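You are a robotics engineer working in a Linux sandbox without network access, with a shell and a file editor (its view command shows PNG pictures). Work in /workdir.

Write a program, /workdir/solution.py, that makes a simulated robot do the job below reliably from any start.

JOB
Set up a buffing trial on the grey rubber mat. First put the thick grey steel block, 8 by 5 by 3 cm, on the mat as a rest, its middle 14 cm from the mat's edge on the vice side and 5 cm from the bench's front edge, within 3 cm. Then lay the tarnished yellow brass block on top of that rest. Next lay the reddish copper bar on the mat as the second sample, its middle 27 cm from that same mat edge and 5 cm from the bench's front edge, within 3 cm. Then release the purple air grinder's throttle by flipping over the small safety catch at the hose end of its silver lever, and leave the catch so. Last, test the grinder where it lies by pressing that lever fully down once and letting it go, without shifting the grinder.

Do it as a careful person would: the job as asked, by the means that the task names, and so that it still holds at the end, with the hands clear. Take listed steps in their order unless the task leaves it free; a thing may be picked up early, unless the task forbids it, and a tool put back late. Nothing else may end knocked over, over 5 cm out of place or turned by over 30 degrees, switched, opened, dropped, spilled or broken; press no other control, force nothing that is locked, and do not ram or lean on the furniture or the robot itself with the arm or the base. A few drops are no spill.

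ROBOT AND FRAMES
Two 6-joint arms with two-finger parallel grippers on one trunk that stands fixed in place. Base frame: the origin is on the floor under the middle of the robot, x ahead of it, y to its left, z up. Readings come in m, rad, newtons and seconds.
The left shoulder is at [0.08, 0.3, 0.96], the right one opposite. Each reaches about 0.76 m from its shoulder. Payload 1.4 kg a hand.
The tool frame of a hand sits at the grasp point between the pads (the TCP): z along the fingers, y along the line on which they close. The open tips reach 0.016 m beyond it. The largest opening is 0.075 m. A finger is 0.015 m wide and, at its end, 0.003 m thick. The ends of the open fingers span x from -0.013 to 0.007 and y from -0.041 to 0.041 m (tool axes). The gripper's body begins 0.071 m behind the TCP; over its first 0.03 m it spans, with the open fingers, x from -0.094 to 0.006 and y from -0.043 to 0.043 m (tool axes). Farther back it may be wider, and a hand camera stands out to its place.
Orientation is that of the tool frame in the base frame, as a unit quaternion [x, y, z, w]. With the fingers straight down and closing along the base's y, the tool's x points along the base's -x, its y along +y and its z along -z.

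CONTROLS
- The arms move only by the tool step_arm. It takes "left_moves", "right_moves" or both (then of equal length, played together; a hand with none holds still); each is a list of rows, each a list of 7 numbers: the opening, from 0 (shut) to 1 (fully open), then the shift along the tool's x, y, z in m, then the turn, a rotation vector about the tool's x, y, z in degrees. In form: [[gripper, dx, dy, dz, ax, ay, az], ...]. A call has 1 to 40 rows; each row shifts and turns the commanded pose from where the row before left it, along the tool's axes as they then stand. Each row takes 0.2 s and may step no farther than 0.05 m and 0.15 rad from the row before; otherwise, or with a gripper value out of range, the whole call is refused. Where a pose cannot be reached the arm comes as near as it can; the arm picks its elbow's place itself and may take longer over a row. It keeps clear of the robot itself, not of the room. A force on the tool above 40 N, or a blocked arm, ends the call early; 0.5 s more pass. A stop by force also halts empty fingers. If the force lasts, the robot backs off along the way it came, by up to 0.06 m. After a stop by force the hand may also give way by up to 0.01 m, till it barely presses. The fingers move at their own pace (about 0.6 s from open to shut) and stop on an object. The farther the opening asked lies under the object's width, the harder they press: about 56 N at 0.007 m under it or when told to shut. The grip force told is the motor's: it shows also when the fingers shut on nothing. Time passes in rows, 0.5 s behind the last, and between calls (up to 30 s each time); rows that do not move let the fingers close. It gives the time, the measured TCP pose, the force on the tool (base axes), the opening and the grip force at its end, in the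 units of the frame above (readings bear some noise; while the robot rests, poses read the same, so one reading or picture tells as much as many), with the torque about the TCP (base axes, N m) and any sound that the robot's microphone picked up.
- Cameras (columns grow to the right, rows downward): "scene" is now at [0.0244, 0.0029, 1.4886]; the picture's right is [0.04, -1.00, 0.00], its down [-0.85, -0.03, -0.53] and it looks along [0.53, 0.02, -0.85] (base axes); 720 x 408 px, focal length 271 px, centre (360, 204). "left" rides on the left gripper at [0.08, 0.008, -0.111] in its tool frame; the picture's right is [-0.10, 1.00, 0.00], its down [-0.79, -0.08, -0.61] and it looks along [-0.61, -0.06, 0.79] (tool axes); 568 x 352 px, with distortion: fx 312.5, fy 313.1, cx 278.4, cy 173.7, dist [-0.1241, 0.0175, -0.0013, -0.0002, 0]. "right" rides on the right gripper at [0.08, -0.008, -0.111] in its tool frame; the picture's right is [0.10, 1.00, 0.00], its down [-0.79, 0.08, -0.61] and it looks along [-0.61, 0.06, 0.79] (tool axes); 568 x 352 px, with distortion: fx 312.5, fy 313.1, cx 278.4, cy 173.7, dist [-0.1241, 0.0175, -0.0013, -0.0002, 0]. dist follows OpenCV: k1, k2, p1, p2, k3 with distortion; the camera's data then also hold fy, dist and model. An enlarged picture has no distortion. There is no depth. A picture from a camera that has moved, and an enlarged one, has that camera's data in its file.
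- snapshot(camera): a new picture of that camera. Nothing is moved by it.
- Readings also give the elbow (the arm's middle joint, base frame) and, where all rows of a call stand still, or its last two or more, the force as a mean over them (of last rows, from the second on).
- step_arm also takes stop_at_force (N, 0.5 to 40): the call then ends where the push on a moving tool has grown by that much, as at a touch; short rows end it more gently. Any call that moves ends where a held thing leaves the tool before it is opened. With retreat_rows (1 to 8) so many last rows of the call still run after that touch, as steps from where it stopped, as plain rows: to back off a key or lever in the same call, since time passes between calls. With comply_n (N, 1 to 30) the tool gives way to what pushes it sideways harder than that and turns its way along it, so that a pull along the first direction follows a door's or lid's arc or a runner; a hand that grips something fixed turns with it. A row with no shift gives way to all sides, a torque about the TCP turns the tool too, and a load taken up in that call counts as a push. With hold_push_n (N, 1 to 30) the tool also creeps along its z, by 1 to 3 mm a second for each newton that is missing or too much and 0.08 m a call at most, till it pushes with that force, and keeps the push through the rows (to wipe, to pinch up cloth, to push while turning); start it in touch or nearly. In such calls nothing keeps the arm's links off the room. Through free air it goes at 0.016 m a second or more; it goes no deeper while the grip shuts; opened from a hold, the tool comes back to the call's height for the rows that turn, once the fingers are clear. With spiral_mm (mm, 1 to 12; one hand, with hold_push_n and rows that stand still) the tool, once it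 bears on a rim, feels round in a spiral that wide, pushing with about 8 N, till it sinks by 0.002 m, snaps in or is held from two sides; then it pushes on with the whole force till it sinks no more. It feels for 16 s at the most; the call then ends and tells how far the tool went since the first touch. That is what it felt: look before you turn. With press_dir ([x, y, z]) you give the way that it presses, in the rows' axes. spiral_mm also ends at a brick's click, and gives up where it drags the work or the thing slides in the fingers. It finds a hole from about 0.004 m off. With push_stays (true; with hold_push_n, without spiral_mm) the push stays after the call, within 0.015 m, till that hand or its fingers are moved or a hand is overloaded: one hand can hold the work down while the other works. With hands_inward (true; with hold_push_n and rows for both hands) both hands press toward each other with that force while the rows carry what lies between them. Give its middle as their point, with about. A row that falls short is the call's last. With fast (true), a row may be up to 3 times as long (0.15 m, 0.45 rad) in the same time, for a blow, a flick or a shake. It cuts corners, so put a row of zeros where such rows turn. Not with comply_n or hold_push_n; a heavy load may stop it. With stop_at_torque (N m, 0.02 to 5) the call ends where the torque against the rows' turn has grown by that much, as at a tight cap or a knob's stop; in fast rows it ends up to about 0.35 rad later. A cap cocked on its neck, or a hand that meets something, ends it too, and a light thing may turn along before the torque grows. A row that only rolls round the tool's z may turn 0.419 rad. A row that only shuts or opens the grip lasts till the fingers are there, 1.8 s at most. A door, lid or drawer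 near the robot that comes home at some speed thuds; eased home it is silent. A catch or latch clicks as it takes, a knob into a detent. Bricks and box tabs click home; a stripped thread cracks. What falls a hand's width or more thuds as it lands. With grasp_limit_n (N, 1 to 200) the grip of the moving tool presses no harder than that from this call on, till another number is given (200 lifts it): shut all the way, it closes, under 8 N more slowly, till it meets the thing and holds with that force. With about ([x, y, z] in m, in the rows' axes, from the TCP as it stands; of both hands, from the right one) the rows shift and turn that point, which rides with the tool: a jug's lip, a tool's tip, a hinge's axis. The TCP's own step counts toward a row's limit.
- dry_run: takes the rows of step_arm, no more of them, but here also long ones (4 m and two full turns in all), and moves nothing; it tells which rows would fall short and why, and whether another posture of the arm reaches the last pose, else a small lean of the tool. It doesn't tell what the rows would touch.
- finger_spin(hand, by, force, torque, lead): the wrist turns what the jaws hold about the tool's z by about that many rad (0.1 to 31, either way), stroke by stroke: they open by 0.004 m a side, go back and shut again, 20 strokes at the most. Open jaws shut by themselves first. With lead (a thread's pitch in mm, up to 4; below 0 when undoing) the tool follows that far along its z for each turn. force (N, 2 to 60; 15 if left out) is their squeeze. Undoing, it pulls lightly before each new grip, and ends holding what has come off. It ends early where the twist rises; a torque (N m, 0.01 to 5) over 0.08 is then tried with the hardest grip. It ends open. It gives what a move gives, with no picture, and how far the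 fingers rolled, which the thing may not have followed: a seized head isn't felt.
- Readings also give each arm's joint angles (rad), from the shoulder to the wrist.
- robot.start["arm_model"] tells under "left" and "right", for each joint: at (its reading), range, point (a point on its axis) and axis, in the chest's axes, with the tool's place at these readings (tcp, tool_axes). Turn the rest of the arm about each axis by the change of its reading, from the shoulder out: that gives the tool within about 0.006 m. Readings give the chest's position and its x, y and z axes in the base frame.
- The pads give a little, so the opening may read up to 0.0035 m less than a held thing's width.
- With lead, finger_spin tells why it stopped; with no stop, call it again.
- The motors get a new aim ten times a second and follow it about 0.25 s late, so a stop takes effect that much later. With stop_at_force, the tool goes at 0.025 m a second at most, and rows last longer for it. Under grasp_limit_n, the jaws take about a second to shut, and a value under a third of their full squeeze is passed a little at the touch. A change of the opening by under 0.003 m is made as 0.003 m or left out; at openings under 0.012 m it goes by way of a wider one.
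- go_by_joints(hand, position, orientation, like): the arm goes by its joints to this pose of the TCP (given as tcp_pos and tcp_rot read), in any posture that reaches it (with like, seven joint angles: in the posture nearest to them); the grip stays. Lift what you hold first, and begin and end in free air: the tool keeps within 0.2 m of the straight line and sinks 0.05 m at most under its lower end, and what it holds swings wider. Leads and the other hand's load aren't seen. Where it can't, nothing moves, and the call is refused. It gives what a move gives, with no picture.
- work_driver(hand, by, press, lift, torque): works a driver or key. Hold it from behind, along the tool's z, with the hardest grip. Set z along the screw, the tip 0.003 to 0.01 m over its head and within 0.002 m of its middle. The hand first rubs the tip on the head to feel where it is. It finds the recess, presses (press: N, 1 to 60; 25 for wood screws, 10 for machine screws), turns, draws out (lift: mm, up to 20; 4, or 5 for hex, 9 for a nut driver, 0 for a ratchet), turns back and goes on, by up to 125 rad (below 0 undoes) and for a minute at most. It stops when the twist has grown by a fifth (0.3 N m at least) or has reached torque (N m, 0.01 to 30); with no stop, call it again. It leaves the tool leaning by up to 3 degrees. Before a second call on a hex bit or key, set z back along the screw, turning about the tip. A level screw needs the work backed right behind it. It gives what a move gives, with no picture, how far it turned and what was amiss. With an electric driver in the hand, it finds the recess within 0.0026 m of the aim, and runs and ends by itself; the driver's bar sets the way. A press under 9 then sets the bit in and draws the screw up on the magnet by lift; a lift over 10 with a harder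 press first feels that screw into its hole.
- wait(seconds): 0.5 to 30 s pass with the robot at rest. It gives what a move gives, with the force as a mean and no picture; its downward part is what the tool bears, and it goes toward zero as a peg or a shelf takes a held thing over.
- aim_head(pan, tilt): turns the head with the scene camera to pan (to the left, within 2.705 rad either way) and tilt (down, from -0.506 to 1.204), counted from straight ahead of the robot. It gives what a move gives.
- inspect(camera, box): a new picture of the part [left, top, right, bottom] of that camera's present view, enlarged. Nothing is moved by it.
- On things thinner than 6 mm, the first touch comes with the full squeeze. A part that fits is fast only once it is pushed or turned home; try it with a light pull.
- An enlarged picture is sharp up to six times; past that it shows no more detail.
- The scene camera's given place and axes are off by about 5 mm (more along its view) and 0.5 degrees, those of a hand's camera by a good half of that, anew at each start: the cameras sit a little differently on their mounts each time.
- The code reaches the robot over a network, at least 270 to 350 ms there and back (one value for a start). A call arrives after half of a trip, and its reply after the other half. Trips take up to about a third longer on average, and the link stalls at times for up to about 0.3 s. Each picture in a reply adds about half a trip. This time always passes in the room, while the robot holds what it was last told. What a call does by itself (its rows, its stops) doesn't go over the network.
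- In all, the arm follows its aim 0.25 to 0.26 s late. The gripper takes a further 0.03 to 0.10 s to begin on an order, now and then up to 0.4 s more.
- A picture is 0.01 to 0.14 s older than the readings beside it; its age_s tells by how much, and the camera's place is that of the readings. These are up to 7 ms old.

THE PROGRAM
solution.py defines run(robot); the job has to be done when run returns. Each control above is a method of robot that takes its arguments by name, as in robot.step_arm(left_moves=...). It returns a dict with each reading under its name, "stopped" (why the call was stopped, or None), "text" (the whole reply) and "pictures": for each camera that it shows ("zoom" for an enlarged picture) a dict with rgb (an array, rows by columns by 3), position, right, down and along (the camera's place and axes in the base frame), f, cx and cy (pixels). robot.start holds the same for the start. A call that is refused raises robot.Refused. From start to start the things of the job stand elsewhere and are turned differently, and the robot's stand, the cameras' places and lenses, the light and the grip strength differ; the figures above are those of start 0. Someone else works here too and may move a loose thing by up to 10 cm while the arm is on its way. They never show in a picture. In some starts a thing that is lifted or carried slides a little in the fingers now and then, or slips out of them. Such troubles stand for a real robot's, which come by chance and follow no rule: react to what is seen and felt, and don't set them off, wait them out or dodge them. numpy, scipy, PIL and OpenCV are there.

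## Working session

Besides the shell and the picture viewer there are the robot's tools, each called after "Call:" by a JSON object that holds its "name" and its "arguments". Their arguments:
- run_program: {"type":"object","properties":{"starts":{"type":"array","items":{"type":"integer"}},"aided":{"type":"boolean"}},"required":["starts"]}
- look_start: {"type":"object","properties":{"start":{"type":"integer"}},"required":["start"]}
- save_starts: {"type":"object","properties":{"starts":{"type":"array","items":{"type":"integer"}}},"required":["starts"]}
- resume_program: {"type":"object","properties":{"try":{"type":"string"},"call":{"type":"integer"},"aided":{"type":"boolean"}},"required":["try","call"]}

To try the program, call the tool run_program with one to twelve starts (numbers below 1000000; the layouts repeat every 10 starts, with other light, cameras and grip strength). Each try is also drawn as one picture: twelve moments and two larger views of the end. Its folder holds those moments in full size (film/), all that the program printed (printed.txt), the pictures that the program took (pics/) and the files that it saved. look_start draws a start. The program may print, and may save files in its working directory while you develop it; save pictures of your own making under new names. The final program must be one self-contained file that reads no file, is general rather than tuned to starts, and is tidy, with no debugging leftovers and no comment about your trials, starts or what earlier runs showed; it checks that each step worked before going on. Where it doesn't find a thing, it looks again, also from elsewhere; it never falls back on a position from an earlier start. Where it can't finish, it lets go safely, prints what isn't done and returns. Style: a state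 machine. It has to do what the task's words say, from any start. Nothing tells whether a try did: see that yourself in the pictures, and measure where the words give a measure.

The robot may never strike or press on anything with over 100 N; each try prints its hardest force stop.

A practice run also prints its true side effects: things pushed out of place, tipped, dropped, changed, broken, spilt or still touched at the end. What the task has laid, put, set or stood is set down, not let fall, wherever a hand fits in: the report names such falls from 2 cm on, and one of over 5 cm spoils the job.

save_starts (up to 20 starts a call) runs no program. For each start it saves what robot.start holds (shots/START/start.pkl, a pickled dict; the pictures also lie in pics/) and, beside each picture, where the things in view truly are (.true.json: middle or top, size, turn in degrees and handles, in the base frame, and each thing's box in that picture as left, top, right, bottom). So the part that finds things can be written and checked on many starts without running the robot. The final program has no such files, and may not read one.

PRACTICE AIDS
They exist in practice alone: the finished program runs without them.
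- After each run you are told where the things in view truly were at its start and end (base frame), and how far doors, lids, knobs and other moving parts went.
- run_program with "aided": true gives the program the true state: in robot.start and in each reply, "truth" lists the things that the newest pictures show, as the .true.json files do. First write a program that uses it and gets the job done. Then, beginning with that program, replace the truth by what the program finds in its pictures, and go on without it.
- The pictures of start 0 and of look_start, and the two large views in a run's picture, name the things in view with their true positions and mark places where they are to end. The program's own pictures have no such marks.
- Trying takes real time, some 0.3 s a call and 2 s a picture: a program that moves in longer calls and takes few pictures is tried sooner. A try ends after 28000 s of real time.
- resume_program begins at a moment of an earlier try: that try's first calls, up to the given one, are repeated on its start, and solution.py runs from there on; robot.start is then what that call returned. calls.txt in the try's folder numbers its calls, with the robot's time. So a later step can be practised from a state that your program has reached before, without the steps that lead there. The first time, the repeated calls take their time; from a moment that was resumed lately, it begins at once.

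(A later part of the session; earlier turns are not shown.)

Call:
{"name": "run_program", "arguments": {"starts": [100,101,102,103,104,105,106,107,108,109]}}

```text
start 100: the program ran to its end; ended at 514 s after 219 calls; force stops 0; side effects: none; picture: runs/050_start100/film.png
truly, at the start (base frame, m): rough steel block middle [0.453, 0.228, 0.895], turned -55.0 degrees; rubber bench mat top [0.475, -0.16, 0.888], turned -90.0 degrees; tarnished brass block middle [0.605, 0.217, 0.89], turned 121.0 degrees; tarnished copper bar middle [0.508, 0.307, 0.888], turned 0.0 degrees; throttle lever middle [0.551, 0.001, 0.942], turned to -0.0 degrees (shut 0.0, open 10.0); vice handle middle [0.274, 0.438, 0.933], turned to -39.4 degrees (shut 0.0, open 360.0); vice jaw middle [0.368, 0.438, 0.955], slid to -0.0004 (shut -0.036, open 0.07); vice tommy bar middle [0.271, 0.48, 0.882], slid to -0.0 (shut 0.0, open 0.132); air hose coupler middle [0.53, -0.097, 0.908], turned -12.0 degrees; fine buffing disc middle [0.585, 0.157, 0.909], turned -12.0 degrees; grinder spindle middle [0.581, 0.136, 0.909], turned to 0.0 degrees (shut 0.0, open 360.0); coupler locking sleeve middle [0.534, -0.076, 0.908], slid to -0.0 (shut 0.0, open 0.005); rubber bench mat middle [0.631, -0.244, 0.884], turned -91.0 degrees; lamp power switch middle [0.379, 0.0, 0.767], turned to 14.0 degrees (shut -14.0, open 14.0); air die grinder middle [0.552, 0.007, 0.912], turned -12.0 degrees; stainless rag can middle [0.7, 0.34, 0.971], turned -90.0 degrees
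truly, at the end (base frame, m): rough steel block middle [0.445, -0.026, 0.903], turned -75.0 degrees; rubber bench mat top [0.475, -0.16, 0.888], turned -90.0 degrees; tarnished brass block middle [0.735, 0.229, 0.89], turned 122.0 degrees; tarnished copper bar middle [0.508, 0.307, 0.888], turned 0.0 degrees; throttle lever middle [0.551, 0.001, 0.942], turned to -0.0 degrees (shut 0.0, open 10.0); vice handle middle [0.274, 0.438, 0.933], turned to -39.4 degrees (shut 0.0, open 360.0); vice tommy bar middle [0.271, 0.48, 0.882], slid to -0.0 (shut 0.0, open 0.132); aluminium workpiece middle [0.38, 0.435, 1.023], turned -90.0 degrees; vice jaw middle [0.368, 0.438, 0.955], slid to -0.0004 (shut -0.036, open 0.07)
truly, parts that move: throttle lever turns from 0 (shut) to 10 (open) degrees: -0 at the start, -0 to -0 on the way, -0 at the end; vice handle turns from 0 (shut) to 360 (open) degrees: -39.4 at the start, -39.4 to -39.4 on the way, -39.4 at the end; vice jaw slides from -36 (shut) to 70 (open) mm: -0.4 at the start, -0.4 to -0.4 on the way, -0.4 at the end; vice tommy bar slides from 0 (shut) to 132 (open) mm: -0 at the start, -0 to -0 on the way, -0 at the end; grinder spindle turns from 0 (shut) to 360 (open) degrees: 0 at the start, 0 to 0 on the way, 0 at the end; coupler locking sleeve slides from 0 (shut) to 5 (open) mm: -0 at the start, -0 to -0 on the way, -0 at the end; lamp power switch turns from -14 (shut) to 14 (open) degrees: 14 at the start, 14 to 14 on the way, 14 at the end; throttle safety catch turns from 0 (shut) to 65 (open) degrees: -0 at the start, -0 to -0 on the way, -0 at the end
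reach: the brass is no longer where it was
grip: the brass is not in the hand
grip: the brass is not in the hand
grip: the brass is not in the hand
grip: the brass is not in the hand
Not found: brass
Not done: brass, copper, catch, lever

start 101: the program ran to its end; ended at 424 s after 206 calls; force stops 0; side effects: none; picture: runs/050_start101/film.png
truly, at the start (base frame, m): rough steel block middle [0.488, 0.159, 0.895], turned -40.0 degrees; rubber bench mat top [0.525, -0.21, 0.888], turned -90.0 degrees; tarnished brass block middle [0.622, 0.182, 0.89], turned 45.0 degrees; tarnished copper bar middle [0.588, 0.26, 0.888], turned 0.0 degrees; throttle lever middle [0.601, -0.049, 0.942], turned to -0.0 degrees (shut 0.0, open 10.0); vice jaw middle [0.418, 0.388, 0.955], slid to -0.0004 (shut -0.036, open 0.07); vice handle middle [0.324, 0.388, 0.933], turned to -39.4 degrees (shut 0.0, open 360.0); air hose coupler middle [0.58, -0.147, 0.908], turned -12.0 degrees; coupler locking sleeve middle [0.584, -0.126, 0.908], slid to -0.0 (shut 0.0, open 0.005); fine buffing disc middle [0.635, 0.107, 0.909], turned -12.0 degrees; grinder spindle middle [0.631, 0.086, 0.909], turned to 0.0 degrees (shut 0.0, open 360.0); rubber bench mat middle [0.681, -0.294, 0.884], turned -91.0 degrees; lamp power switch middle [0.429, -0.05, 0.767], turned to 14.0 degrees (shut -14.0, open 14.0); air die grinder middle [0.602, -0.043, 0.912], turned -12.0 degrees; steel bushing middle [0.725, 0.088, 0.888], turned -90.0 degrees; stainless rag can middle [0.75, 0.29, 0.971], turned -90.0 degrees
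truly, at the end (base frame, m): rough steel block middle [0.499, -0.077, 0.903], turned -83.0 degrees; rubber bench mat top [0.525, -0.21, 0.888], turned -90.0 degrees; tarnished brass block middle [0.499, -0.077, 0.928], turned -82.0 degrees; tarnished copper bar middle [0.501, -0.206, 0.896], turned 59.0 degrees; throttle safety catch middle [0.6, -0.076, 0.944], turned to 64.2 degrees (shut 0.0, open 65.0); throttle lever middle [0.605, -0.05, 0.942], turned to -0.0 degrees (shut 0.0, open 10.0); vice handle middle [0.324, 0.388, 0.933], turned to -39.4 degrees (shut 0.0, open 360.0); vice tommy bar middle [0.321, 0.43, 0.882], slid to -0.0 (shut 0.0, open 0.132); aluminium workpiece middle [0.43, 0.385, 1.023], turned -90.0 degrees; vice jaw middle [0.418, 0.388, 0.955], slid to -0.0004 (shut -0.036, open 0.07)
truly, parts that move: throttle lever turns from 0 (shut) to 10 (open) degrees: -0 at the start, -0 to -0 on the way, -0 at the end; vice jaw slides from -36 (shut) to 70 (open) mm: -0.4 at the start, -0.4 to -0.4 on the way, -0.4 at the end; vice handle turns from 0 (shut) to 360 (open) degrees: -39.4 at the start, -39.4 to -39.4 on the way, -39.4 at the end; coupler locking sleeve slides from 0 (shut) to 5 (open) mm: -0 at the start, -0 to -0 on the way, -0 at the end; grinder spindle turns from 0 (shut) to 360 (open) degrees: 0 at the start, 0 to 12843.9 on the way, 12843.9 at the end; lamp power switch turns from -14 (shut) to 14 (open) degrees: 14 at the start, 14 to 14 on the way, 14 at the end; vice tommy bar slides from 0 (shut) to 132 (open) mm: -0 at the start, -0 to -0 on the way, -0 at the end; throttle safety catch turns from 0 (shut) to 65 (open) degrees: -0 at the start, -0 to 64.2 on the way, 64.2 at the end
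All done.

start 102: the program ran to its end; ended at 381 s after 192 calls; force stops 0; side effects: none; picture: runs/050_start102/film.png
truly, at the start (base frame, m): rough steel block middle [0.511, 0.207, 0.895], turned -173.0 degrees; rubber bench mat top [0.525, -0.16, 0.888], turned -90.0 degrees; tarnished brass block middle [0.606, 0.208, 0.89], turned -180.0 degrees; tarnished copper bar middle [0.568, 0.281, 0.888], turned 0.0 degrees; throttle lever middle [0.601, 0.001, 0.942], turned to -0.0 degrees (shut 0.0, open 10.0); vice jaw middle [0.418, 0.438, 0.955], slid to -0.0004 (shut -0.036, open 0.07); vice handle middle [0.324, 0.438, 0.933], turned to -39.4 degrees (shut 0.0, open 360.0); vice tommy bar middle [0.321, 0.48, 0.882], slid to -0.0 (shut 0.0, open 0.132); aluminium workpiece middle [0.43, 0.435, 1.023], turned -90.0 degrees; air hose coupler middle [0.58, -0.097, 0.908], turned -12.0 degrees; fine buffing disc middle [0.635, 0.157, 0.909], turned -12.0 degrees; grinder spindle middle [0.631, 0.136, 0.909], turned to 0.0 degrees (shut 0.0, open 360.0); rubber bench mat middle [0.681, -0.244, 0.884], turned -91.0 degrees; coupler locking sleeve middle [0.584, -0.076, 0.908], slid to -0.0 (shut 0.0, open 0.005); lamp power switch middle [0.429, 0.0, 0.767], turned to 14.0 degrees (shut -14.0, open 14.0); air die grinder middle [0.602, 0.007, 0.912], turned -12.0 degrees
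truly, at the end (base frame, m): rough steel block middle [0.499, -0.027, 0.903], turned 105.0 degrees; rubber bench mat top [0.525, -0.16, 0.888], turned -90.0 degrees; tarnished brass block middle [0.503, -0.029, 0.928], turned 105.0 degrees; tarnished copper bar middle [0.502, -0.159, 0.896], turned -67.0 degrees; throttle lever middle [0.602, 0.001, 0.942], turned to -0.0 degrees (shut 0.0, open 10.0); vice handle middle [0.324, 0.438, 0.933], turned to -39.4 degrees (shut 0.0, open 360.0); vice tommy bar middle [0.321, 0.48, 0.882], slid to -0.0 (shut 0.0, open 0.132); aluminium workpiece middle [0.43, 0.435, 1.023], turned -90.0 degrees; vice jaw middle [0.418, 0.438, 0.955], slid to -0.0004 (shut -0.036, open 0.07)
truly, parts that move: throttle lever turns from 0 (shut) to 10 (open) degrees: -0 at the start, -0 to -0 on the way, -0 at the end; vice jaw slides from -36 (shut) to 70 (open) mm: -0.4 at the start, -0.4 to -0.4 on the way, -0.4 at the end; vice handle turns from 0 (shut) to 360 (open) degrees: -39.4 at the start, -39.4 to -39.4 on the way, -39.4 at the end; vice tommy bar slides from 0 (shut) to 132 (open) mm: -0 at the start, -0 to -0 on the way, -0 at the end; grinder spindle turns from 0 (shut) to 360 (open) degrees: 0 at the start, 0 to 15778.1 on the way, 15778.1 at the end; coupler locking sleeve slides from 0 (shut) to 5 (open) mm: -0 at the start, -0 to -0 on the way, -0 at the end; lamp power switch turns from -14 (shut) to 14 (open) degrees: 14 at the start, 14 to 14 on the way, 14 at the end; throttle safety catch turns from 0 (shut) to 65 (open) degrees: -0 at the start, -0 to 65 on the way, 65 at the end
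reach: the steel is no longer where it was
All done.

start 103: the program ran to its end; ended at 613 s after 384 calls; force stops 0; side effects: none; picture: runs/050_start103/film.png
truly, at the start (base frame, m): rough steel block middle [0.491, 0.155, 0.895], turned 34.0 degrees; rubber bench mat top [0.525, -0.21, 0.888], turned -90.0 degrees; tarnished brass block middle [0.618, 0.163, 0.89], turned 36.0 degrees; tarnished copper bar middle [0.529, 0.266, 0.888], turned 0.0 degrees; throttle lever middle [0.601, -0.049, 0.942], turned to -0.0 degrees (shut 0.0, open 10.0); vice jaw middle [0.418, 0.388, 0.955], slid to -0.0004 (shut -0.036, open 0.07); vice handle middle [0.324, 0.388, 0.933], turned to -39.4 degrees (shut 0.0, open 360.0); vice tommy bar middle [0.321, 0.43, 0.882], slid to -0.0 (shut 0.0, open 0.132); air hose coupler middle [0.58, -0.147, 0.908], turned -12.0 degrees; coupler locking sleeve middle [0.584, -0.126, 0.908], slid to -0.0 (shut 0.0, open 0.005); fine buffing disc middle [0.635, 0.107, 0.909], turned -12.0 degrees; lamp power switch middle [0.429, -0.05, 0.767], turned to 14.0 degrees (shut -14.0, open 14.0); grinder spindle middle [0.631, 0.086, 0.909], turned to 0.0 degrees (shut 0.0, open 360.0); rubber bench mat middle [0.681, -0.294, 0.884], turned -91.0 degrees; air die grinder middle [0.602, -0.043, 0.912], turned -12.0 degrees; steel bushing middle [0.725, 0.088, 0.888], turned -90.0 degrees
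truly, at the end (base frame, m): rough steel block middle [0.497, -0.076, 0.903], turned 0.0 degrees; rubber bench mat top [0.525, -0.21, 0.888], turned -90.0 degrees; tarnished brass block middle [0.501, -0.08, 0.928], turned -1.0 degrees; tarnished copper bar middle [0.496, -0.202, 0.896], turned 67.0 degrees; throttle lever middle [0.631, -0.055, 0.937], turned to -0.0 degrees (shut 0.0, open 10.0); vice handle middle [0.324, 0.388, 0.933], turned to -39.4 degrees (shut 0.0, open 360.0); vice tommy bar middle [0.321, 0.43, 0.882], slid to -0.0 (shut 0.0, open 0.132); aluminium workpiece middle [0.43, 0.385, 1.023], turned -90.0 degrees; vice jaw middle [0.418, 0.388, 0.955], slid to -0.0004 (shut -0.036, open 0.07)
truly, parts that move: throttle lever turns from 0 (shut) to 10 (open) degrees: -0 at the start, -0 to -0 on the way, -0 at the end; vice jaw slides from -36 (shut) to 70 (open) mm: -0.4 at the start, -0.4 to -0.4 on the way, -0.4 at the end; vice handle turns from 0 (shut) to 360 (open) degrees: -39.4 at the start, -39.4 to -39.4 on the way, -39.4 at the end; vice tommy bar slides from 0 (shut) to 132 (open) mm: -0 at the start, -0 to -0 on the way, -0 at the end; coupler locking sleeve slides from 0 (shut) to 5 (open) mm: -0 at the start, -0 to -0 on the way, -0 at the end; lamp power switch turns from -14 (shut) to 14 (open) degrees: 14 at the start, 14 to 14 on the way, 14 at the end; grinder spindle turns from 0 (shut) to 360 (open) degrees: 0 at the start, -13 to 0 on the way, -13 at the end; throttle safety catch turns from 0 (shut) to 65 (open) degrees: -0 at the start, -0 to -0 on the way, -0 at the end
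lift: the left arm was stopped in row 22 (left hand): the held thing left the tool; the commanded pose is now the measured one
carry: the left arm was stopped in row 8 (left hand): the held thing left the tool; the commanded pose is now the measured one
pinch: no hand can reach the grinder safely
pinch: no hand can reach the grinder safely
pinch: no hand can reach the grinder safely
pinch: no hand can reach the grinder safely
pinch: no hand can reach the grinder safely
pinch: no hand can reach the grinder safely
pinch: no hand can reach the grinder safely
pinch: no hand can reach the grinder safely
pinch: no hand can reach the grinder safely
pinch: no hand can reach the grinder safely
pinch: no hand can reach the grinder safely
pinch: no hand can reach the grinder safely
pinch: no hand can reach the grinder safely
pinch: no hand can reach the grinder safely
pinch: no hand can reach the grinder safely
pinch: no hand can reach the grinder safely
pinch: no hand can reach the grinder safely
pinch: no hand can reach the grinder safely
pinch: no hand can reach the grinder safely
pinch: no hand can reach the grinder safely
pinch: no hand can reach the grinder safely
pinch: no hand can reach the grinder safely
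Not done: catch, lever

start 104: the program ran to its end; ended at 414 s after 202 calls; force stops 0; side effects: none; picture: runs/050_start104/film.png
truly, at the start (base frame, m): rough steel block middle [0.424, 0.205, 0.895], turned 96.0 degrees; rubber bench mat top [0.475, -0.16, 0.888], turned -90.0 degrees; tarnished brass block middle [0.519, 0.216, 0.89], turned -33.0 degrees; tarnished copper bar middle [0.544, 0.318, 0.888], turned 0.0 degrees; throttle lever middle [0.551, 0.001, 0.942], turned to -0.0 degrees (shut 0.0, open 10.0); vice handle middle [0.274, 0.438, 0.933], turned to -39.4 degrees (shut 0.0, open 360.0); vice jaw middle [0.368, 0.438, 0.955], slid to -0.0004 (shut -0.036, open 0.07); vice tommy bar middle [0.271, 0.48, 0.882], slid to -0.0 (shut 0.0, open 0.132); air hose coupler middle [0.53, -0.097, 0.908], turned -12.0 degrees; fine buffing disc middle [0.585, 0.157, 0.909], turned -12.0 degrees; coupler locking sleeve middle [0.534, -0.076, 0.908], slid to -0.0 (shut 0.0, open 0.005); grinder spindle middle [0.581, 0.136, 0.909], turned to 0.0 degrees (shut 0.0, open 360.0); rubber bench mat middle [0.631, -0.244, 0.884], turned -91.0 degrees; lamp power switch middle [0.379, 0.0, 0.767], turned to 14.0 degrees (shut -14.0, open 14.0); air die grinder middle [0.552, 0.007, 0.912], turned -12.0 degrees; stainless rag can middle [0.7, 0.34, 0.971], turned -90.0 degrees
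truly, at the end (base frame, m): rough steel block middle [0.45, -0.025, 0.903], turned -75.0 degrees; rubber bench mat top [0.475, -0.16, 0.888], turned -90.0 degrees; tarnished brass block middle [0.45, -0.027, 0.928], turned -75.0 degrees; tarnished copper bar middle [0.452, -0.157, 0.896], turned 60.0 degrees; throttle lever middle [0.554, 0.0, 0.943], turned to -0.0 degrees (shut 0.0, open 10.0); vice handle middle [0.274, 0.438, 0.933], turned to -39.4 degrees (shut 0.0, open 360.0); vice tommy bar middle [0.271, 0.48, 0.882], slid to -0.0 (shut 0.0, open 0.132); aluminium workpiece middle [0.38, 0.435, 1.023], turned -90.0 degrees; vice jaw middle [0.368, 0.438, 0.955], slid to -0.0004 (shut -0.036, open 0.07)
truly, parts that move: throttle lever turns from 0 (shut) to 10 (open) degrees: -0 at the start, -0 to -0 on the way, -0 at the end; vice handle turns from 0 (shut) to 360 (open) degrees: -39.4 at the start, -39.4 to -39.4 on the way, -39.4 at the end; vice jaw slides from -36 (shut) to 70 (open) mm: -0.4 at the start, -0.4 to -0.4 on the way, -0.4 at the end; vice tommy bar slides from 0 (shut) to 132 (open) mm: -0 at the start, -0 to -0 on the way, -0 at the end; coupler locking sleeve slides from 0 (shut) to 5 (open) mm: -0 at the start, -0 to -0 on the way, -0 at the end; grinder spindle turns from 0 (shut) to 360 (open) degrees: 0 at the start, 0 to 15682.5 on the way, 15682.5 at the end; lamp power switch turns from -14 (shut) to 14 (open) degrees: 14 at the start, 14 to 14 on the way, 14 at the end; throttle safety catch turns from 0 (shut) to 65 (open) degrees: -0 at the start, -0 to 64.6 on the way, 64.6 at the end
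All done.

start 105: the program ran to its end; ended at 583 s after 275 calls; force stops 0; side effects: none; picture: runs/050_start105/film.png
truly, at the start (base frame, m): rough steel block middle [0.54, 0.121, 0.895], turned -142.0 degrees; rubber bench mat top [0.575, -0.26, 0.888], turned -90.0 degrees; tarnished brass block middle [0.645, 0.107, 0.89], turned -25.0 degrees; tarnished copper bar middle [0.578, 0.218, 0.888], turned 0.0 degrees; throttle safety catch middle [0.643, -0.137, 0.948], turned to -0.0 degrees (shut 0.0, open 65.0); throttle lever middle [0.651, -0.099, 0.942], turned to -0.0 degrees (shut 0.0, open 10.0); vice handle middle [0.374, 0.338, 0.933], turned to -39.4 degrees (shut 0.0, open 360.0); vice tommy bar middle [0.371, 0.38, 0.882], slid to -0.0 (shut 0.0, open 0.132); lamp power switch middle [0.479, -0.1, 0.767], turned to 14.0 degrees (shut -14.0, open 14.0); air hose coupler middle [0.63, -0.197, 0.908], turned -12.0 degrees; coupler locking sleeve middle [0.634, -0.176, 0.908], slid to -0.0 (shut 0.0, open 0.005); vice jaw middle [0.468, 0.338, 0.955], slid to -0.0004 (shut -0.036, open 0.07); aluminium workpiece middle [0.48, 0.335, 1.023], turned -90.0 degrees; rubber bench mat middle [0.731, -0.344, 0.884], turned -91.0 degrees; air die grinder middle [0.652, -0.093, 0.912], turned -12.0 degrees; grinder spindle middle [0.681, 0.036, 0.909], turned to 0.0 degrees (shut 0.0, open 360.0)
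truly, at the end (base frame, m): rough steel block middle [0.553, -0.118, 0.903], turned -106.0 degrees; rubber bench mat top [0.575, -0.26, 0.888], turned -90.0 degrees; tarnished brass block middle [0.556, -0.116, 0.928], turned 66.0 degrees; tarnished copper bar middle [0.554, -0.248, 0.896], turned 60.0 degrees; throttle safety catch middle [0.65, -0.125, 0.944], turned to 64.7 degrees (shut 0.0, open 65.0); throttle lever middle [0.654, -0.1, 0.943], turned to -0.0 degrees (shut 0.0, open 10.0); vice handle middle [0.374, 0.338, 0.933], turned to -39.4 degrees (shut 0.0, open 360.0); vice tommy bar middle [0.371, 0.38, 0.882], slid to -0.0 (shut 0.0, open 0.132); aluminium workpiece middle [0.48, 0.335, 1.023], turned -90.0 degrees; vice jaw middle [0.468, 0.338, 0.955], slid to -0.0004 (shut -0.036, open 0.07)
truly, parts that move: throttle safety catch turns from 0 (shut) to 65 (open) degrees: -0 at the start, -0 to 65 on the way, 64.7 at the end; throttle lever turns from 0 (shut) to 10 (open) degrees: -0 at the start, -0 to -0 on the way, -0 at the end; vice handle turns from 0 (shut) to 360 (open) degrees: -39.4 at the start, -39.4 to -39.4 on the way, -39.4 at the end; vice tommy bar slides from 0 (shut) to 132 (open) mm: -0 at the start, -0 to -0 on the way, -0 at the end; lamp power switch turns from -14 (shut) to 14 (open) degrees: 14 at the start, 14 to 14 on the way, 14 at the end; coupler locking sleeve slides from 0 (shut) to 5 (open) mm: -0 at the start, -0 to -0 on the way, -0 at the end; vice jaw slides from -36 (shut) to 70 (open) mm: -0.4 at the start, -0.4 to -0.4 on the way, -0.4 at the end; grinder spindle turns from 0 (shut) to 360 (open) degrees: 0 at the start, 0 to 11495.2 on the way, 11495.2 at the end
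carry: the left arm was stopped in row 9 (left hand): the held thing left the tool; the commanded pose is now the measured one
lift: the right arm was stopped in row 4 (right hand): the arm was blocked; the commanded pose is now the measured one
All done.

start 106: the program ran to its end; ended at 1065 s after 495 calls; force stops 0; side effects: none; picture: runs/050_start106/film.png
truly, at the start (base frame, m): rough steel block middle [0.498, 0.153, 0.895], turned -85.0 degrees; rubber bench mat top [0.525, -0.21, 0.888], turned -90.0 degrees; tarnished brass block middle [0.582, 0.153, 0.89], turned -8.0 degrees; tarnished copper bar middle [0.564, 0.261, 0.888], turned 0.0 degrees; throttle lever middle [0.601, -0.049, 0.942], turned to -0.0 degrees (shut 0.0, open 10.0); vice jaw middle [0.418, 0.388, 0.955], slid to -0.0004 (shut -0.036, open 0.07); vice handle middle [0.324, 0.388, 0.933], turned to -39.4 degrees (shut 0.0, open 360.0); vice tommy bar middle [0.321, 0.43, 0.882], slid to -0.0 (shut 0.0, open 0.132); air hose coupler middle [0.58, -0.147, 0.908], turned -12.0 degrees; coupler locking sleeve middle [0.584, -0.126, 0.908], slid to -0.0 (shut 0.0, open 0.005); fine buffing disc middle [0.635, 0.107, 0.909], turned -12.0 degrees; grinder spindle middle [0.631, 0.086, 0.909], turned to 0.0 degrees (shut 0.0, open 360.0); rubber bench mat middle [0.681, -0.294, 0.884], turned -91.0 degrees; lamp power switch middle [0.429, -0.05, 0.767], turned to 14.0 degrees (shut -14.0, open 14.0); air die grinder middle [0.602, -0.043, 0.912], turned -12.0 degrees; steel bushing middle [0.725, 0.088, 0.888], turned -90.0 degrees
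truly, at the end (base frame, m): rough steel block middle [0.498, -0.078, 0.903], turned -83.0 degrees; rubber bench mat top [0.525, -0.21, 0.888], turned -90.0 degrees; tarnished brass block middle [0.47, 0.1, 0.894], turned -59.0 degrees; tarnished copper bar middle [0.5, -0.196, 0.896], turned 67.0 degrees; throttle lever middle [0.601, -0.049, 0.942], turned to -0.0 degrees (shut 0.0, open 10.0); vice handle middle [0.324, 0.388, 0.933], turned to -39.4 degrees (shut 0.0, open 360.0); vice tommy bar middle [0.321, 0.43, 0.882], slid to -0.0 (shut 0.0, open 0.132); aluminium workpiece middle [0.43, 0.385, 1.023], turned -90.0 degrees; vice jaw middle [0.418, 0.388, 0.955], slid to -0.0004 (shut -0.036, open 0.07)
truly, parts that move: throttle lever turns from 0 (shut) to 10 (open) degrees: -0 at the start, -0 to -0 on the way, -0 at the end; vice jaw slides from -36 (shut) to 70 (open) mm: -0.4 at the start, -0.4 to -0.4 on the way, -0.4 at the end; vice handle turns from 0 (shut) to 360 (open) degrees: -39.4 at the start, -39.4 to -39.4 on the way, -39.4 at the end; vice tommy bar slides from 0 (shut) to 132 (open) mm: -0 at the start, -0 to -0 on the way, -0 at the end; coupler locking sleeve slides from 0 (shut) to 5 (open) mm: -0 at the start, -0 to -0 on the way, -0 at the end; grinder spindle turns from 0 (shut) to 360 (open) degrees: 0 at the start, 0 to 0 on the way, 0 at the end; lamp power switch turns from -14 (shut) to 14 (open) degrees: 14 at the start, 14 to 14 on the way, 14 at the end; throttle safety catch turns from 0 (shut) to 65 (open) degrees: -0 at the start, -0 to -0 on the way, -0 at the end
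carry: the left arm was stopped in row 13 (left hand): the held thing left the tool; the commanded pose is now the measured one
reach: the brass is no longer where it was
reach: the brass is no longer where it was
reach: the brass is no longer where it was
reach: the brass is no longer where it was
choose: no safe way was found to move the steel
choose: no safe way was found to move the steel
choose: no safe way was found to move the steel
choose: no safe way was found to move the steel
choose: no safe way was found to move the steel
choose: no safe way was found to move the steel
choose: no safe way was found to move the steel
choose: no safe way was found to move the steel
choose: no safe way was found to move the steel
choose: no safe way was found to move the steel
choose: no safe way was found to move the steel
choose: no safe way was found to move the steel
choose: no safe way was found to move the steel
choose: no safe way was found to move the steel
choose: no safe way was found to move the steel
choose: no safe way was found to move the steel
choose: no safe way was found to move the steel
choose: no safe way was found to move the steel
choose: no safe way was found to move the steel
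Not done: steel, brass, catch, lever

start 107: the program ran to its end; ended at 385 s after 185 calls; force stops 0; side effects: none; picture: runs/050_start107/film.png
truly, at the start (base frame, m): rough steel block middle [0.452, 0.2, 0.895], turned -15.0 degrees; rubber bench mat top [0.475, -0.16, 0.888], turned -90.0 degrees; tarnished brass block middle [0.562, 0.218, 0.89], turned 98.0 degrees; tarnished copper bar middle [0.486, 0.315, 0.888], turned 0.0 degrees; throttle lever middle [0.551, 0.001, 0.942], turned to -0.0 degrees (shut 0.0, open 10.0); vice handle middle [0.274, 0.438, 0.933], turned to -39.4 degrees (shut 0.0, open 360.0); vice jaw middle [0.368, 0.438, 0.955], slid to -0.0004 (shut -0.036, open 0.07); vice tommy bar middle [0.271, 0.48, 0.882], slid to -0.0 (shut 0.0, open 0.132); air hose coupler middle [0.53, -0.097, 0.908], turned -12.0 degrees; fine buffing disc middle [0.585, 0.157, 0.909], turned -12.0 degrees; grinder spindle middle [0.581, 0.136, 0.909], turned to 0.0 degrees (shut 0.0, open 360.0); coupler locking sleeve middle [0.534, -0.076, 0.908], slid to -0.0 (shut 0.0, open 0.005); lamp power switch middle [0.379, 0.0, 0.767], turned to 14.0 degrees (shut -14.0, open 14.0); rubber bench mat middle [0.631, -0.244, 0.884], turned -91.0 degrees; air die grinder middle [0.552, 0.007, 0.912], turned -12.0 degrees; steel bushing middle [0.675, 0.138, 0.888], turned -90.0 degrees
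truly, at the end (base frame, m): rough steel block middle [0.448, -0.025, 0.903], turned -84.0 degrees; rubber bench mat top [0.475, -0.16, 0.888], turned -90.0 degrees; tarnished brass block middle [0.449, -0.026, 0.928], turned 119.0 degrees; tarnished copper bar middle [0.442, -0.154, 0.896], turned -67.0 degrees; throttle lever middle [0.552, 0.0, 0.943], turned to -0.0 degrees (shut 0.0, open 10.0); vice handle middle [0.274, 0.438, 0.933], turned to -39.4 degrees (shut 0.0, open 360.0); vice tommy bar middle [0.271, 0.48, 0.882], slid to -0.0 (shut 0.0, open 0.132); aluminium workpiece middle [0.38, 0.435, 1.023], turned -90.0 degrees; vice jaw middle [0.368, 0.438, 0.955], slid to -0.0004 (shut -0.036, open 0.07)
truly, parts that move: throttle lever turns from 0 (shut) to 10 (open) degrees: -0 at the start, -0 to -0 on the way, -0 at the end; vice handle turns from 0 (shut) to 360 (open) degrees: -39.4 at the start, -39.4 to -39.4 on the way, -39.4 at the end; vice jaw slides from -36 (shut) to 70 (open) mm: -0.4 at the start, -0.4 to -0.4 on the way, -0.4 at the end; vice tommy bar slides from 0 (shut) to 132 (open) mm: -0 at the start, -0 to -0 on the way, -0 at the end; grinder spindle turns from 0 (shut) to 360 (open) degrees: 0 at the start, 0 to 12736 on the way, 12736 at the end; coupler locking sleeve slides from 0 (shut) to 5 (open) mm: -0 at the start, -0 to -0 on the way, -0 at the end; lamp power switch turns from -14 (shut) to 14 (open) degrees: 14 at the start, 14 to 14 on the way, 14 at the end; throttle safety catch turns from 0 (shut) to 65 (open) degrees: -0 at the start, -0 to 64.6 on the way, 64.3 at the end
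carry: the left arm was stopped in row 7 (left hand): the held thing left the tool; the commanded pose is now the measured one
All done.

start 108: the program ran to its end; ended at 370 s after 183 calls; force stops 0; side effects: none; picture: runs/050_start108/film.png
truly, at the start (base frame, m): rough steel block middle [0.49, 0.217, 0.895], turned -100.0 degrees; rubber bench mat top [0.525, -0.16, 0.888], turned -90.0 degrees; tarnished brass block middle [0.587, 0.221, 0.89], turned -116.0 degrees; tarnished copper bar middle [0.618, 0.291, 0.888], turned 0.0 degrees; throttle lever middle [0.601, 0.001, 0.942], turned to -0.0 degrees (shut 0.0, open 10.0); vice jaw middle [0.418, 0.438, 0.955], slid to -0.0004 (shut -0.036, open 0.07); vice handle middle [0.324, 0.438, 0.933], turned to -39.4 degrees (shut 0.0, open 360.0); vice tommy bar middle [0.321, 0.48, 0.882], slid to -0.0 (shut 0.0, open 0.132); aluminium workpiece middle [0.43, 0.435, 1.023], turned -90.0 degrees; air hose coupler middle [0.58, -0.097, 0.908], turned -12.0 degrees; fine buffing disc middle [0.635, 0.157, 0.909], turned -12.0 degrees; grinder spindle middle [0.631, 0.136, 0.909], turned to 0.0 degrees (shut 0.0, open 360.0); rubber bench mat middle [0.681, -0.244, 0.884], turned -91.0 degrees; coupler locking sleeve middle [0.584, -0.076, 0.908], slid to -0.0 (shut 0.0, open 0.005); lamp power switch middle [0.429, 0.0, 0.767], turned to 14.0 degrees (shut -14.0, open 14.0); air die grinder middle [0.602, 0.007, 0.912], turned -12.0 degrees
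truly, at the end (base frame, m): rough steel block middle [0.498, -0.028, 0.903], turned 97.0 degrees; rubber bench mat top [0.525, -0.16, 0.888], turned -90.0 degrees; tarnished brass block middle [0.501, -0.03, 0.928], turned 104.0 degrees; tarnished copper bar middle [0.503, -0.16, 0.896], turned -60.0 degrees; throttle safety catch middle [0.592, -0.023, 0.944], turned to 64.5 degrees (shut 0.0, open 65.0); throttle lever middle [0.599, 0.002, 0.942], turned to -0.0 degrees (shut 0.0, open 10.0); vice handle middle [0.324, 0.438, 0.933], turned to -39.4 degrees (shut 0.0, open 360.0); vice tommy bar middle [0.321, 0.48, 0.882], slid to -0.0 (shut 0.0, open 0.132); aluminium workpiece middle [0.43, 0.435, 1.023], turned -90.0 degrees; vice jaw middle [0.418, 0.438, 0.955], slid to -0.0004 (shut -0.036, open 0.07)
truly, parts that move: throttle lever turns from 0 (shut) to 10 (open) degrees: -0 at the start, -0 to -0 on the way, -0 at the end; vice jaw slides from -36 (shut) to 70 (open) mm: -0.4 at the start, -0.4 to -0.4 on the way, -0.4 at the end; vice handle turns from 0 (shut) to 360 (open) degrees: -39.4 at the start, -39.4 to -39.4 on the way, -39.4 at the end; vice tommy bar slides from 0 (shut) to 132 (open) mm: -0 at the start, -0 to -0 on the way, -0 at the end; grinder spindle turns from 0 (shut) to 360 (open) degrees: 0 at the start, 0 to 12985.1 on the way, 12985.1 at the end; coupler locking sleeve slides from 0 (shut) to 5 (open) mm: -0 at the start, -0 to -0 on the way, -0 at the end; lamp power switch turns from -14 (shut) to 14 (open) degrees: 14 at the start, 14 to 14 on the way, 14 at the end; throttle safety catch turns from 0 (shut) to 65 (open) degrees: -0 at the start, -0 to 64.5 on the way, 64.5 at the end
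reach: the brass is no longer where it was
All done.

start 109: the program ran to its end; ended at 413 s after 207 calls; force stops 0; side effects: none; picture: runs/050_start109/film.png
truly, at the start (base frame, m): rough steel block middle [0.486, 0.148, 0.895], turned 71.0 degrees; rubber bench mat top [0.525, -0.21, 0.888], turned -90.0 degrees; tarnished brass block middle [0.638, 0.162, 0.89], turned -15.0 degrees; tarnished copper bar middle [0.591, 0.27, 0.888], turned 0.0 degrees; throttle lever middle [0.601, -0.049, 0.942], turned to -0.0 degrees (shut 0.0, open 10.0); vice jaw middle [0.418, 0.388, 0.955], slid to -0.0004 (shut -0.036, open 0.07); vice handle middle [0.324, 0.388, 0.933], turned to -39.4 degrees (shut 0.0, open 360.0); vice tommy bar middle [0.321, 0.43, 0.882], slid to -0.0 (shut 0.0, open 0.132); air hose coupler middle [0.58, -0.147, 0.908], turned -12.0 degrees; coupler locking sleeve middle [0.584, -0.126, 0.908], slid to -0.0 (shut 0.0, open 0.005); fine buffing disc middle [0.635, 0.107, 0.909], turned -12.0 degrees; grinder spindle middle [0.631, 0.086, 0.909], turned to 0.0 degrees (shut 0.0, open 360.0); lamp power switch middle [0.429, -0.05, 0.767], turned to 14.0 degrees (shut -14.0, open 14.0); rubber bench mat middle [0.681, -0.294, 0.884], turned -91.0 degrees; air die grinder middle [0.602, -0.043, 0.912], turned -12.0 degrees; steel bushing middle [0.725, 0.088, 0.888], turned -90.0 degrees
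truly, at the end (base frame, m): rough steel block middle [0.499, -0.073, 0.903], turned -82.0 degrees; rubber bench mat top [0.525, -0.21, 0.888], turned -90.0 degrees; tarnished brass block middle [0.5, -0.072, 0.928], turned -74.0 degrees; tarnished copper bar middle [0.5, -0.208, 0.896], turned 59.0 degrees; throttle lever middle [0.601, -0.049, 0.943], turned to -0.0 degrees (shut 0.0, open 10.0); vice handle middle [0.324, 0.388, 0.933], turned to -39.4 degrees (shut 0.0, open 360.0); vice tommy bar middle [0.321, 0.43, 0.882], slid to -0.0 (shut 0.0, open 0.132); aluminium workpiece middle [0.43, 0.385, 1.023], turned -90.0 degrees; vice jaw middle [0.418, 0.388, 0.955], slid to -0.0004 (shut -0.036, open 0.07)
truly, parts that move: throttle lever turns from 0 (shut) to 10 (open) degrees: -0 at the start, -0 to -0 on the way, -0 at the end; vice jaw slides from -36 (shut) to 70 (open) mm: -0.4 at the start, -0.4 to -0.4 on the way, -0.4 at the end; vice handle turns from 0 (shut) to 360 (open) degrees: -39.4 at the start, -39.4 to -39.4 on the way, -39.4 at the end; vice tommy bar slides from 0 (shut) to 132 (open) mm: -0 at the start, -0 to -0 on the way, -0 at the end; coupler locking sleeve slides from 0 (shut) to 5 (open) mm: -0 at the start, -0 to -0 on the way, -0 at the end; grinder spindle turns from 0 (shut) to 360 (open) degrees: 0 at the start, 0 to 15488.1 on the way, 15488.1 at the end; lamp power switch turns from -14 (shut) to 14 (open) degrees: 14 at the start, 14 to 14 on the way, 14 at the end; throttle safety catch turns from 0 (shut) to 65 (open) degrees: -0 at the start, -0 to 64.4 on the way, 64.4 at the end
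All done.
```

```bash
cd /workdir; for k in 100 103 106; do ls runs/050_start$k runs/050_start$k/film | tr '\n' ' '; ls runs/050_start$k/pics | wc -l; done; cat dev/pics.py
```

```text
runs/050_start100: calls.txt film film.png pics printed.txt solution.py  runs/050_start100/film: 00_0s.png 01_23s.png 02_48s.png 03_77s.png 04_106s.png 05_135s.png 06_164s.png 07_218s.png 08_279s.png 09_349s.png 10_428s.png 11_514s.png 208
runs/050_start103: calls.txt film film.png pics printed.txt solution.py  runs/050_start103/film: 00_0s.png 01_25s.png 02_52s.png 03_75s.png 04_104s.png 05_135s.png 06_190s.png 07_244s.png 08_305s.png 09_382s.png 10_502s.png 11_613s.png 520
runs/050_start106: calls.txt film film.png pics printed.txt solution.py  runs/050_start106/film: 00_0s.png 01_33s.png 02_75s.png 03_122s.png 04_175s.png 05_256s.png 06_317s.png 07_444s.png 08_617s.png 09_786s.png 10_925s.png 11_1065s.png 640
import sys,glob
from PIL import Image, ImageDraw
run=sorted(glob.glob('/workdir/runs/*'+sys.argv[1]))[-1]; cols=int(sys.argv[2])
ims=[]
for k in sys.argv[3:]:
    for f in sorted(glob.glob(f'{run}/d{int(k):02d}_*.png' if k.isdigit() else f'{run}/{k}')):
        i=Image.open(f).convert('RGB'); ImageDraw.Draw(i).text((4,4),f.split('/')[-1],fill=(255,255,0)); ims.append(i)
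w=min(i.width for i in ims); ims=[i.resize((w,i.height*w//i.width),Image.LANCZOS) if i.width!=w else i for i in ims]; h=max(i.height for i in ims)
M=Image.new('RGB',(w*cols,h*((len(ims)+cols-1)//cols)))
for k,i in enumerate(ims): M.paste(i,((k%cols)*w,(k//cols)*h))
M.save('/tmp/a.png')
```

View /workdir/runs/050_start100/film.png

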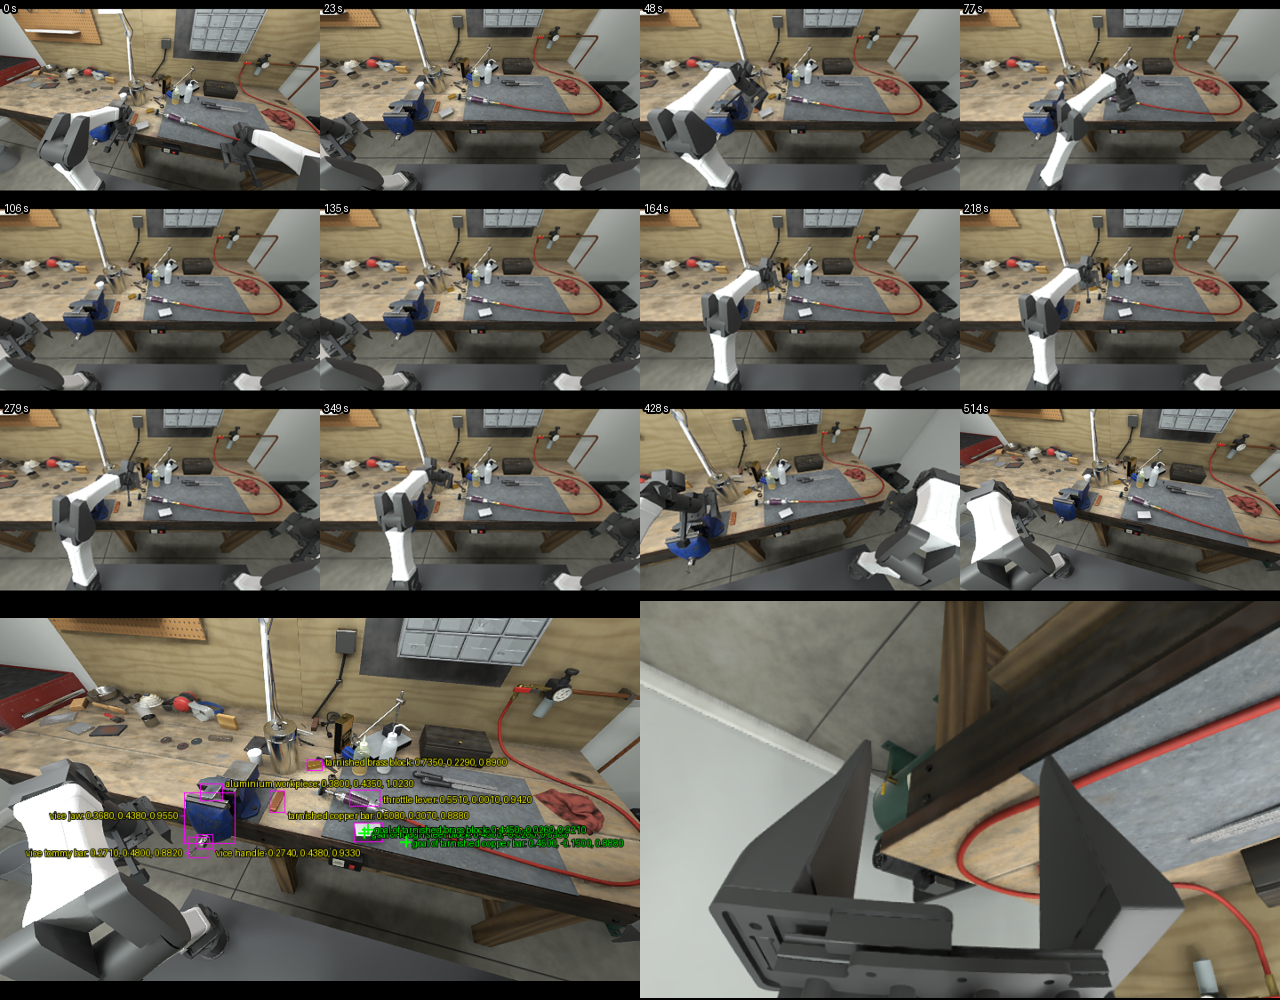

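```bash
cd /workdir && ls && ls runs | tail -15 && wc -l src/*.py && cat dev/build.sh dev/trace.py dev/sum.sh dev/lg.sh
```

```text
dev
pics
runs
shots
solution.py
src
start0
048_start75
049_start71
049_start74
049_start76
049_start77
050_start100
050_start101
050_start102
050_start103
050_start104
050_start105
050_start106
050_start107
050_start108
050_start109
   120 src/a_head.py
   145 src/b_view.py
   334 src/c_find.py
   204 src/d_body.py
   198 src/e_arm.py
   234 src/f_bench.py
   136 src/g_sight.py
   326 src/h_plan.py
    72 src/i_tool.py
   342 src/j_job.py
  2111 total
#!/bin/bash
cd /workdir; cat src/*.py dev/dbg.py "$@" > solution.py; python -m py_compile solution.py && rm -rf __pycache__
def _state(arm,g,tag=''):
    T={x['name']:x for x in arm.reply.get('truth') or []}
    txt=[l for l in arm.reply['text'].split('\n') if not l.startswith(('left_','right_','clock','chest','head','left joints','right joints','pictures','stops so'))]
    c=T.get('throttle safety catch',{}); d=T.get('air die grinder',{}).get('centre'); d and _T.setdefault('g0',d); d=d or (0,0,0)
    say('  ',tag,'tip',g.to_local(arm.tip if tag in('twist','leave') or arm.width<0.05 else arm.pose.to_world(FINGER_BACK))*1000,'w%.1f'%(arm.width*1000),'F%.1f'%np.linalg.norm(arm.push),np.array(arm.reply[arm.side+'_ft_force']),'c',c.get('now'),'l',T.get('throttle lever',{}).get('now'),'g',(np.array(d)-_T.get('g0',d))@g.R*1000,'roll',round(np.degrees(np.arcsin(c.get('axis',(0,0,0))[2]))),*txt)
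def _p2(r,t,arm,*a,**k):
    fr=_sys._getframe(2); names=[]
    while fr: names.append(fr.f_code.co_name); fr=fr.f_back
    for n in ('twist_catch','leave_catch','press','steer_to'):
        if n in names: _state(arm,rolled(_T['job'].bench.grinder,0),n[:5]); break
_wrap(Arm,'play',_p2)
_wrap(None,'plan_touch',lambda r,t,*a: say('TOUCH',r[0].side,Rotation.from_matrix(r[1].R).as_euler('ZXY',degrees=True)))
def experiment(robot):
    job=_T['job']=Job(robot); job.ROUNDS=_T.get("rounds",20); job.run()
#!/bin/bash
# usage: sum.sh RUN_PREFIX  -> compact log
for d in /workdir/runs/$1*; do echo "== $(basename $d)"; grep -v "^ t\|^MOUNT\|^   \|^MATCH.*True firm 0.[89]\|^REFIND.*float\|^SURVEY" $d/log.txt | sed 's/np.float64//; s/array//; s/  */ /g; s/\[ /[/g' | cut -c1-${2:-150} | uniq; grep "^SURVEY" $d/log.txt | tail -1 | sed 's/ edge.*grinder/ g/; s/array//; s/  */ /g; s/\[ /[/g'; grep "^ t" $d/log.txt | tail -1 | cut -c1-7; done
#!/bin/bash
sed 's/np.float64//; s/array//; s/  */ /g; s/\[ /[/g; s/stopped in row/STOP/; s/(the readings.*//; s/; the commanded.*//' /workdir/runs/$1/log.txt | cut -c1-${2:-170}
```

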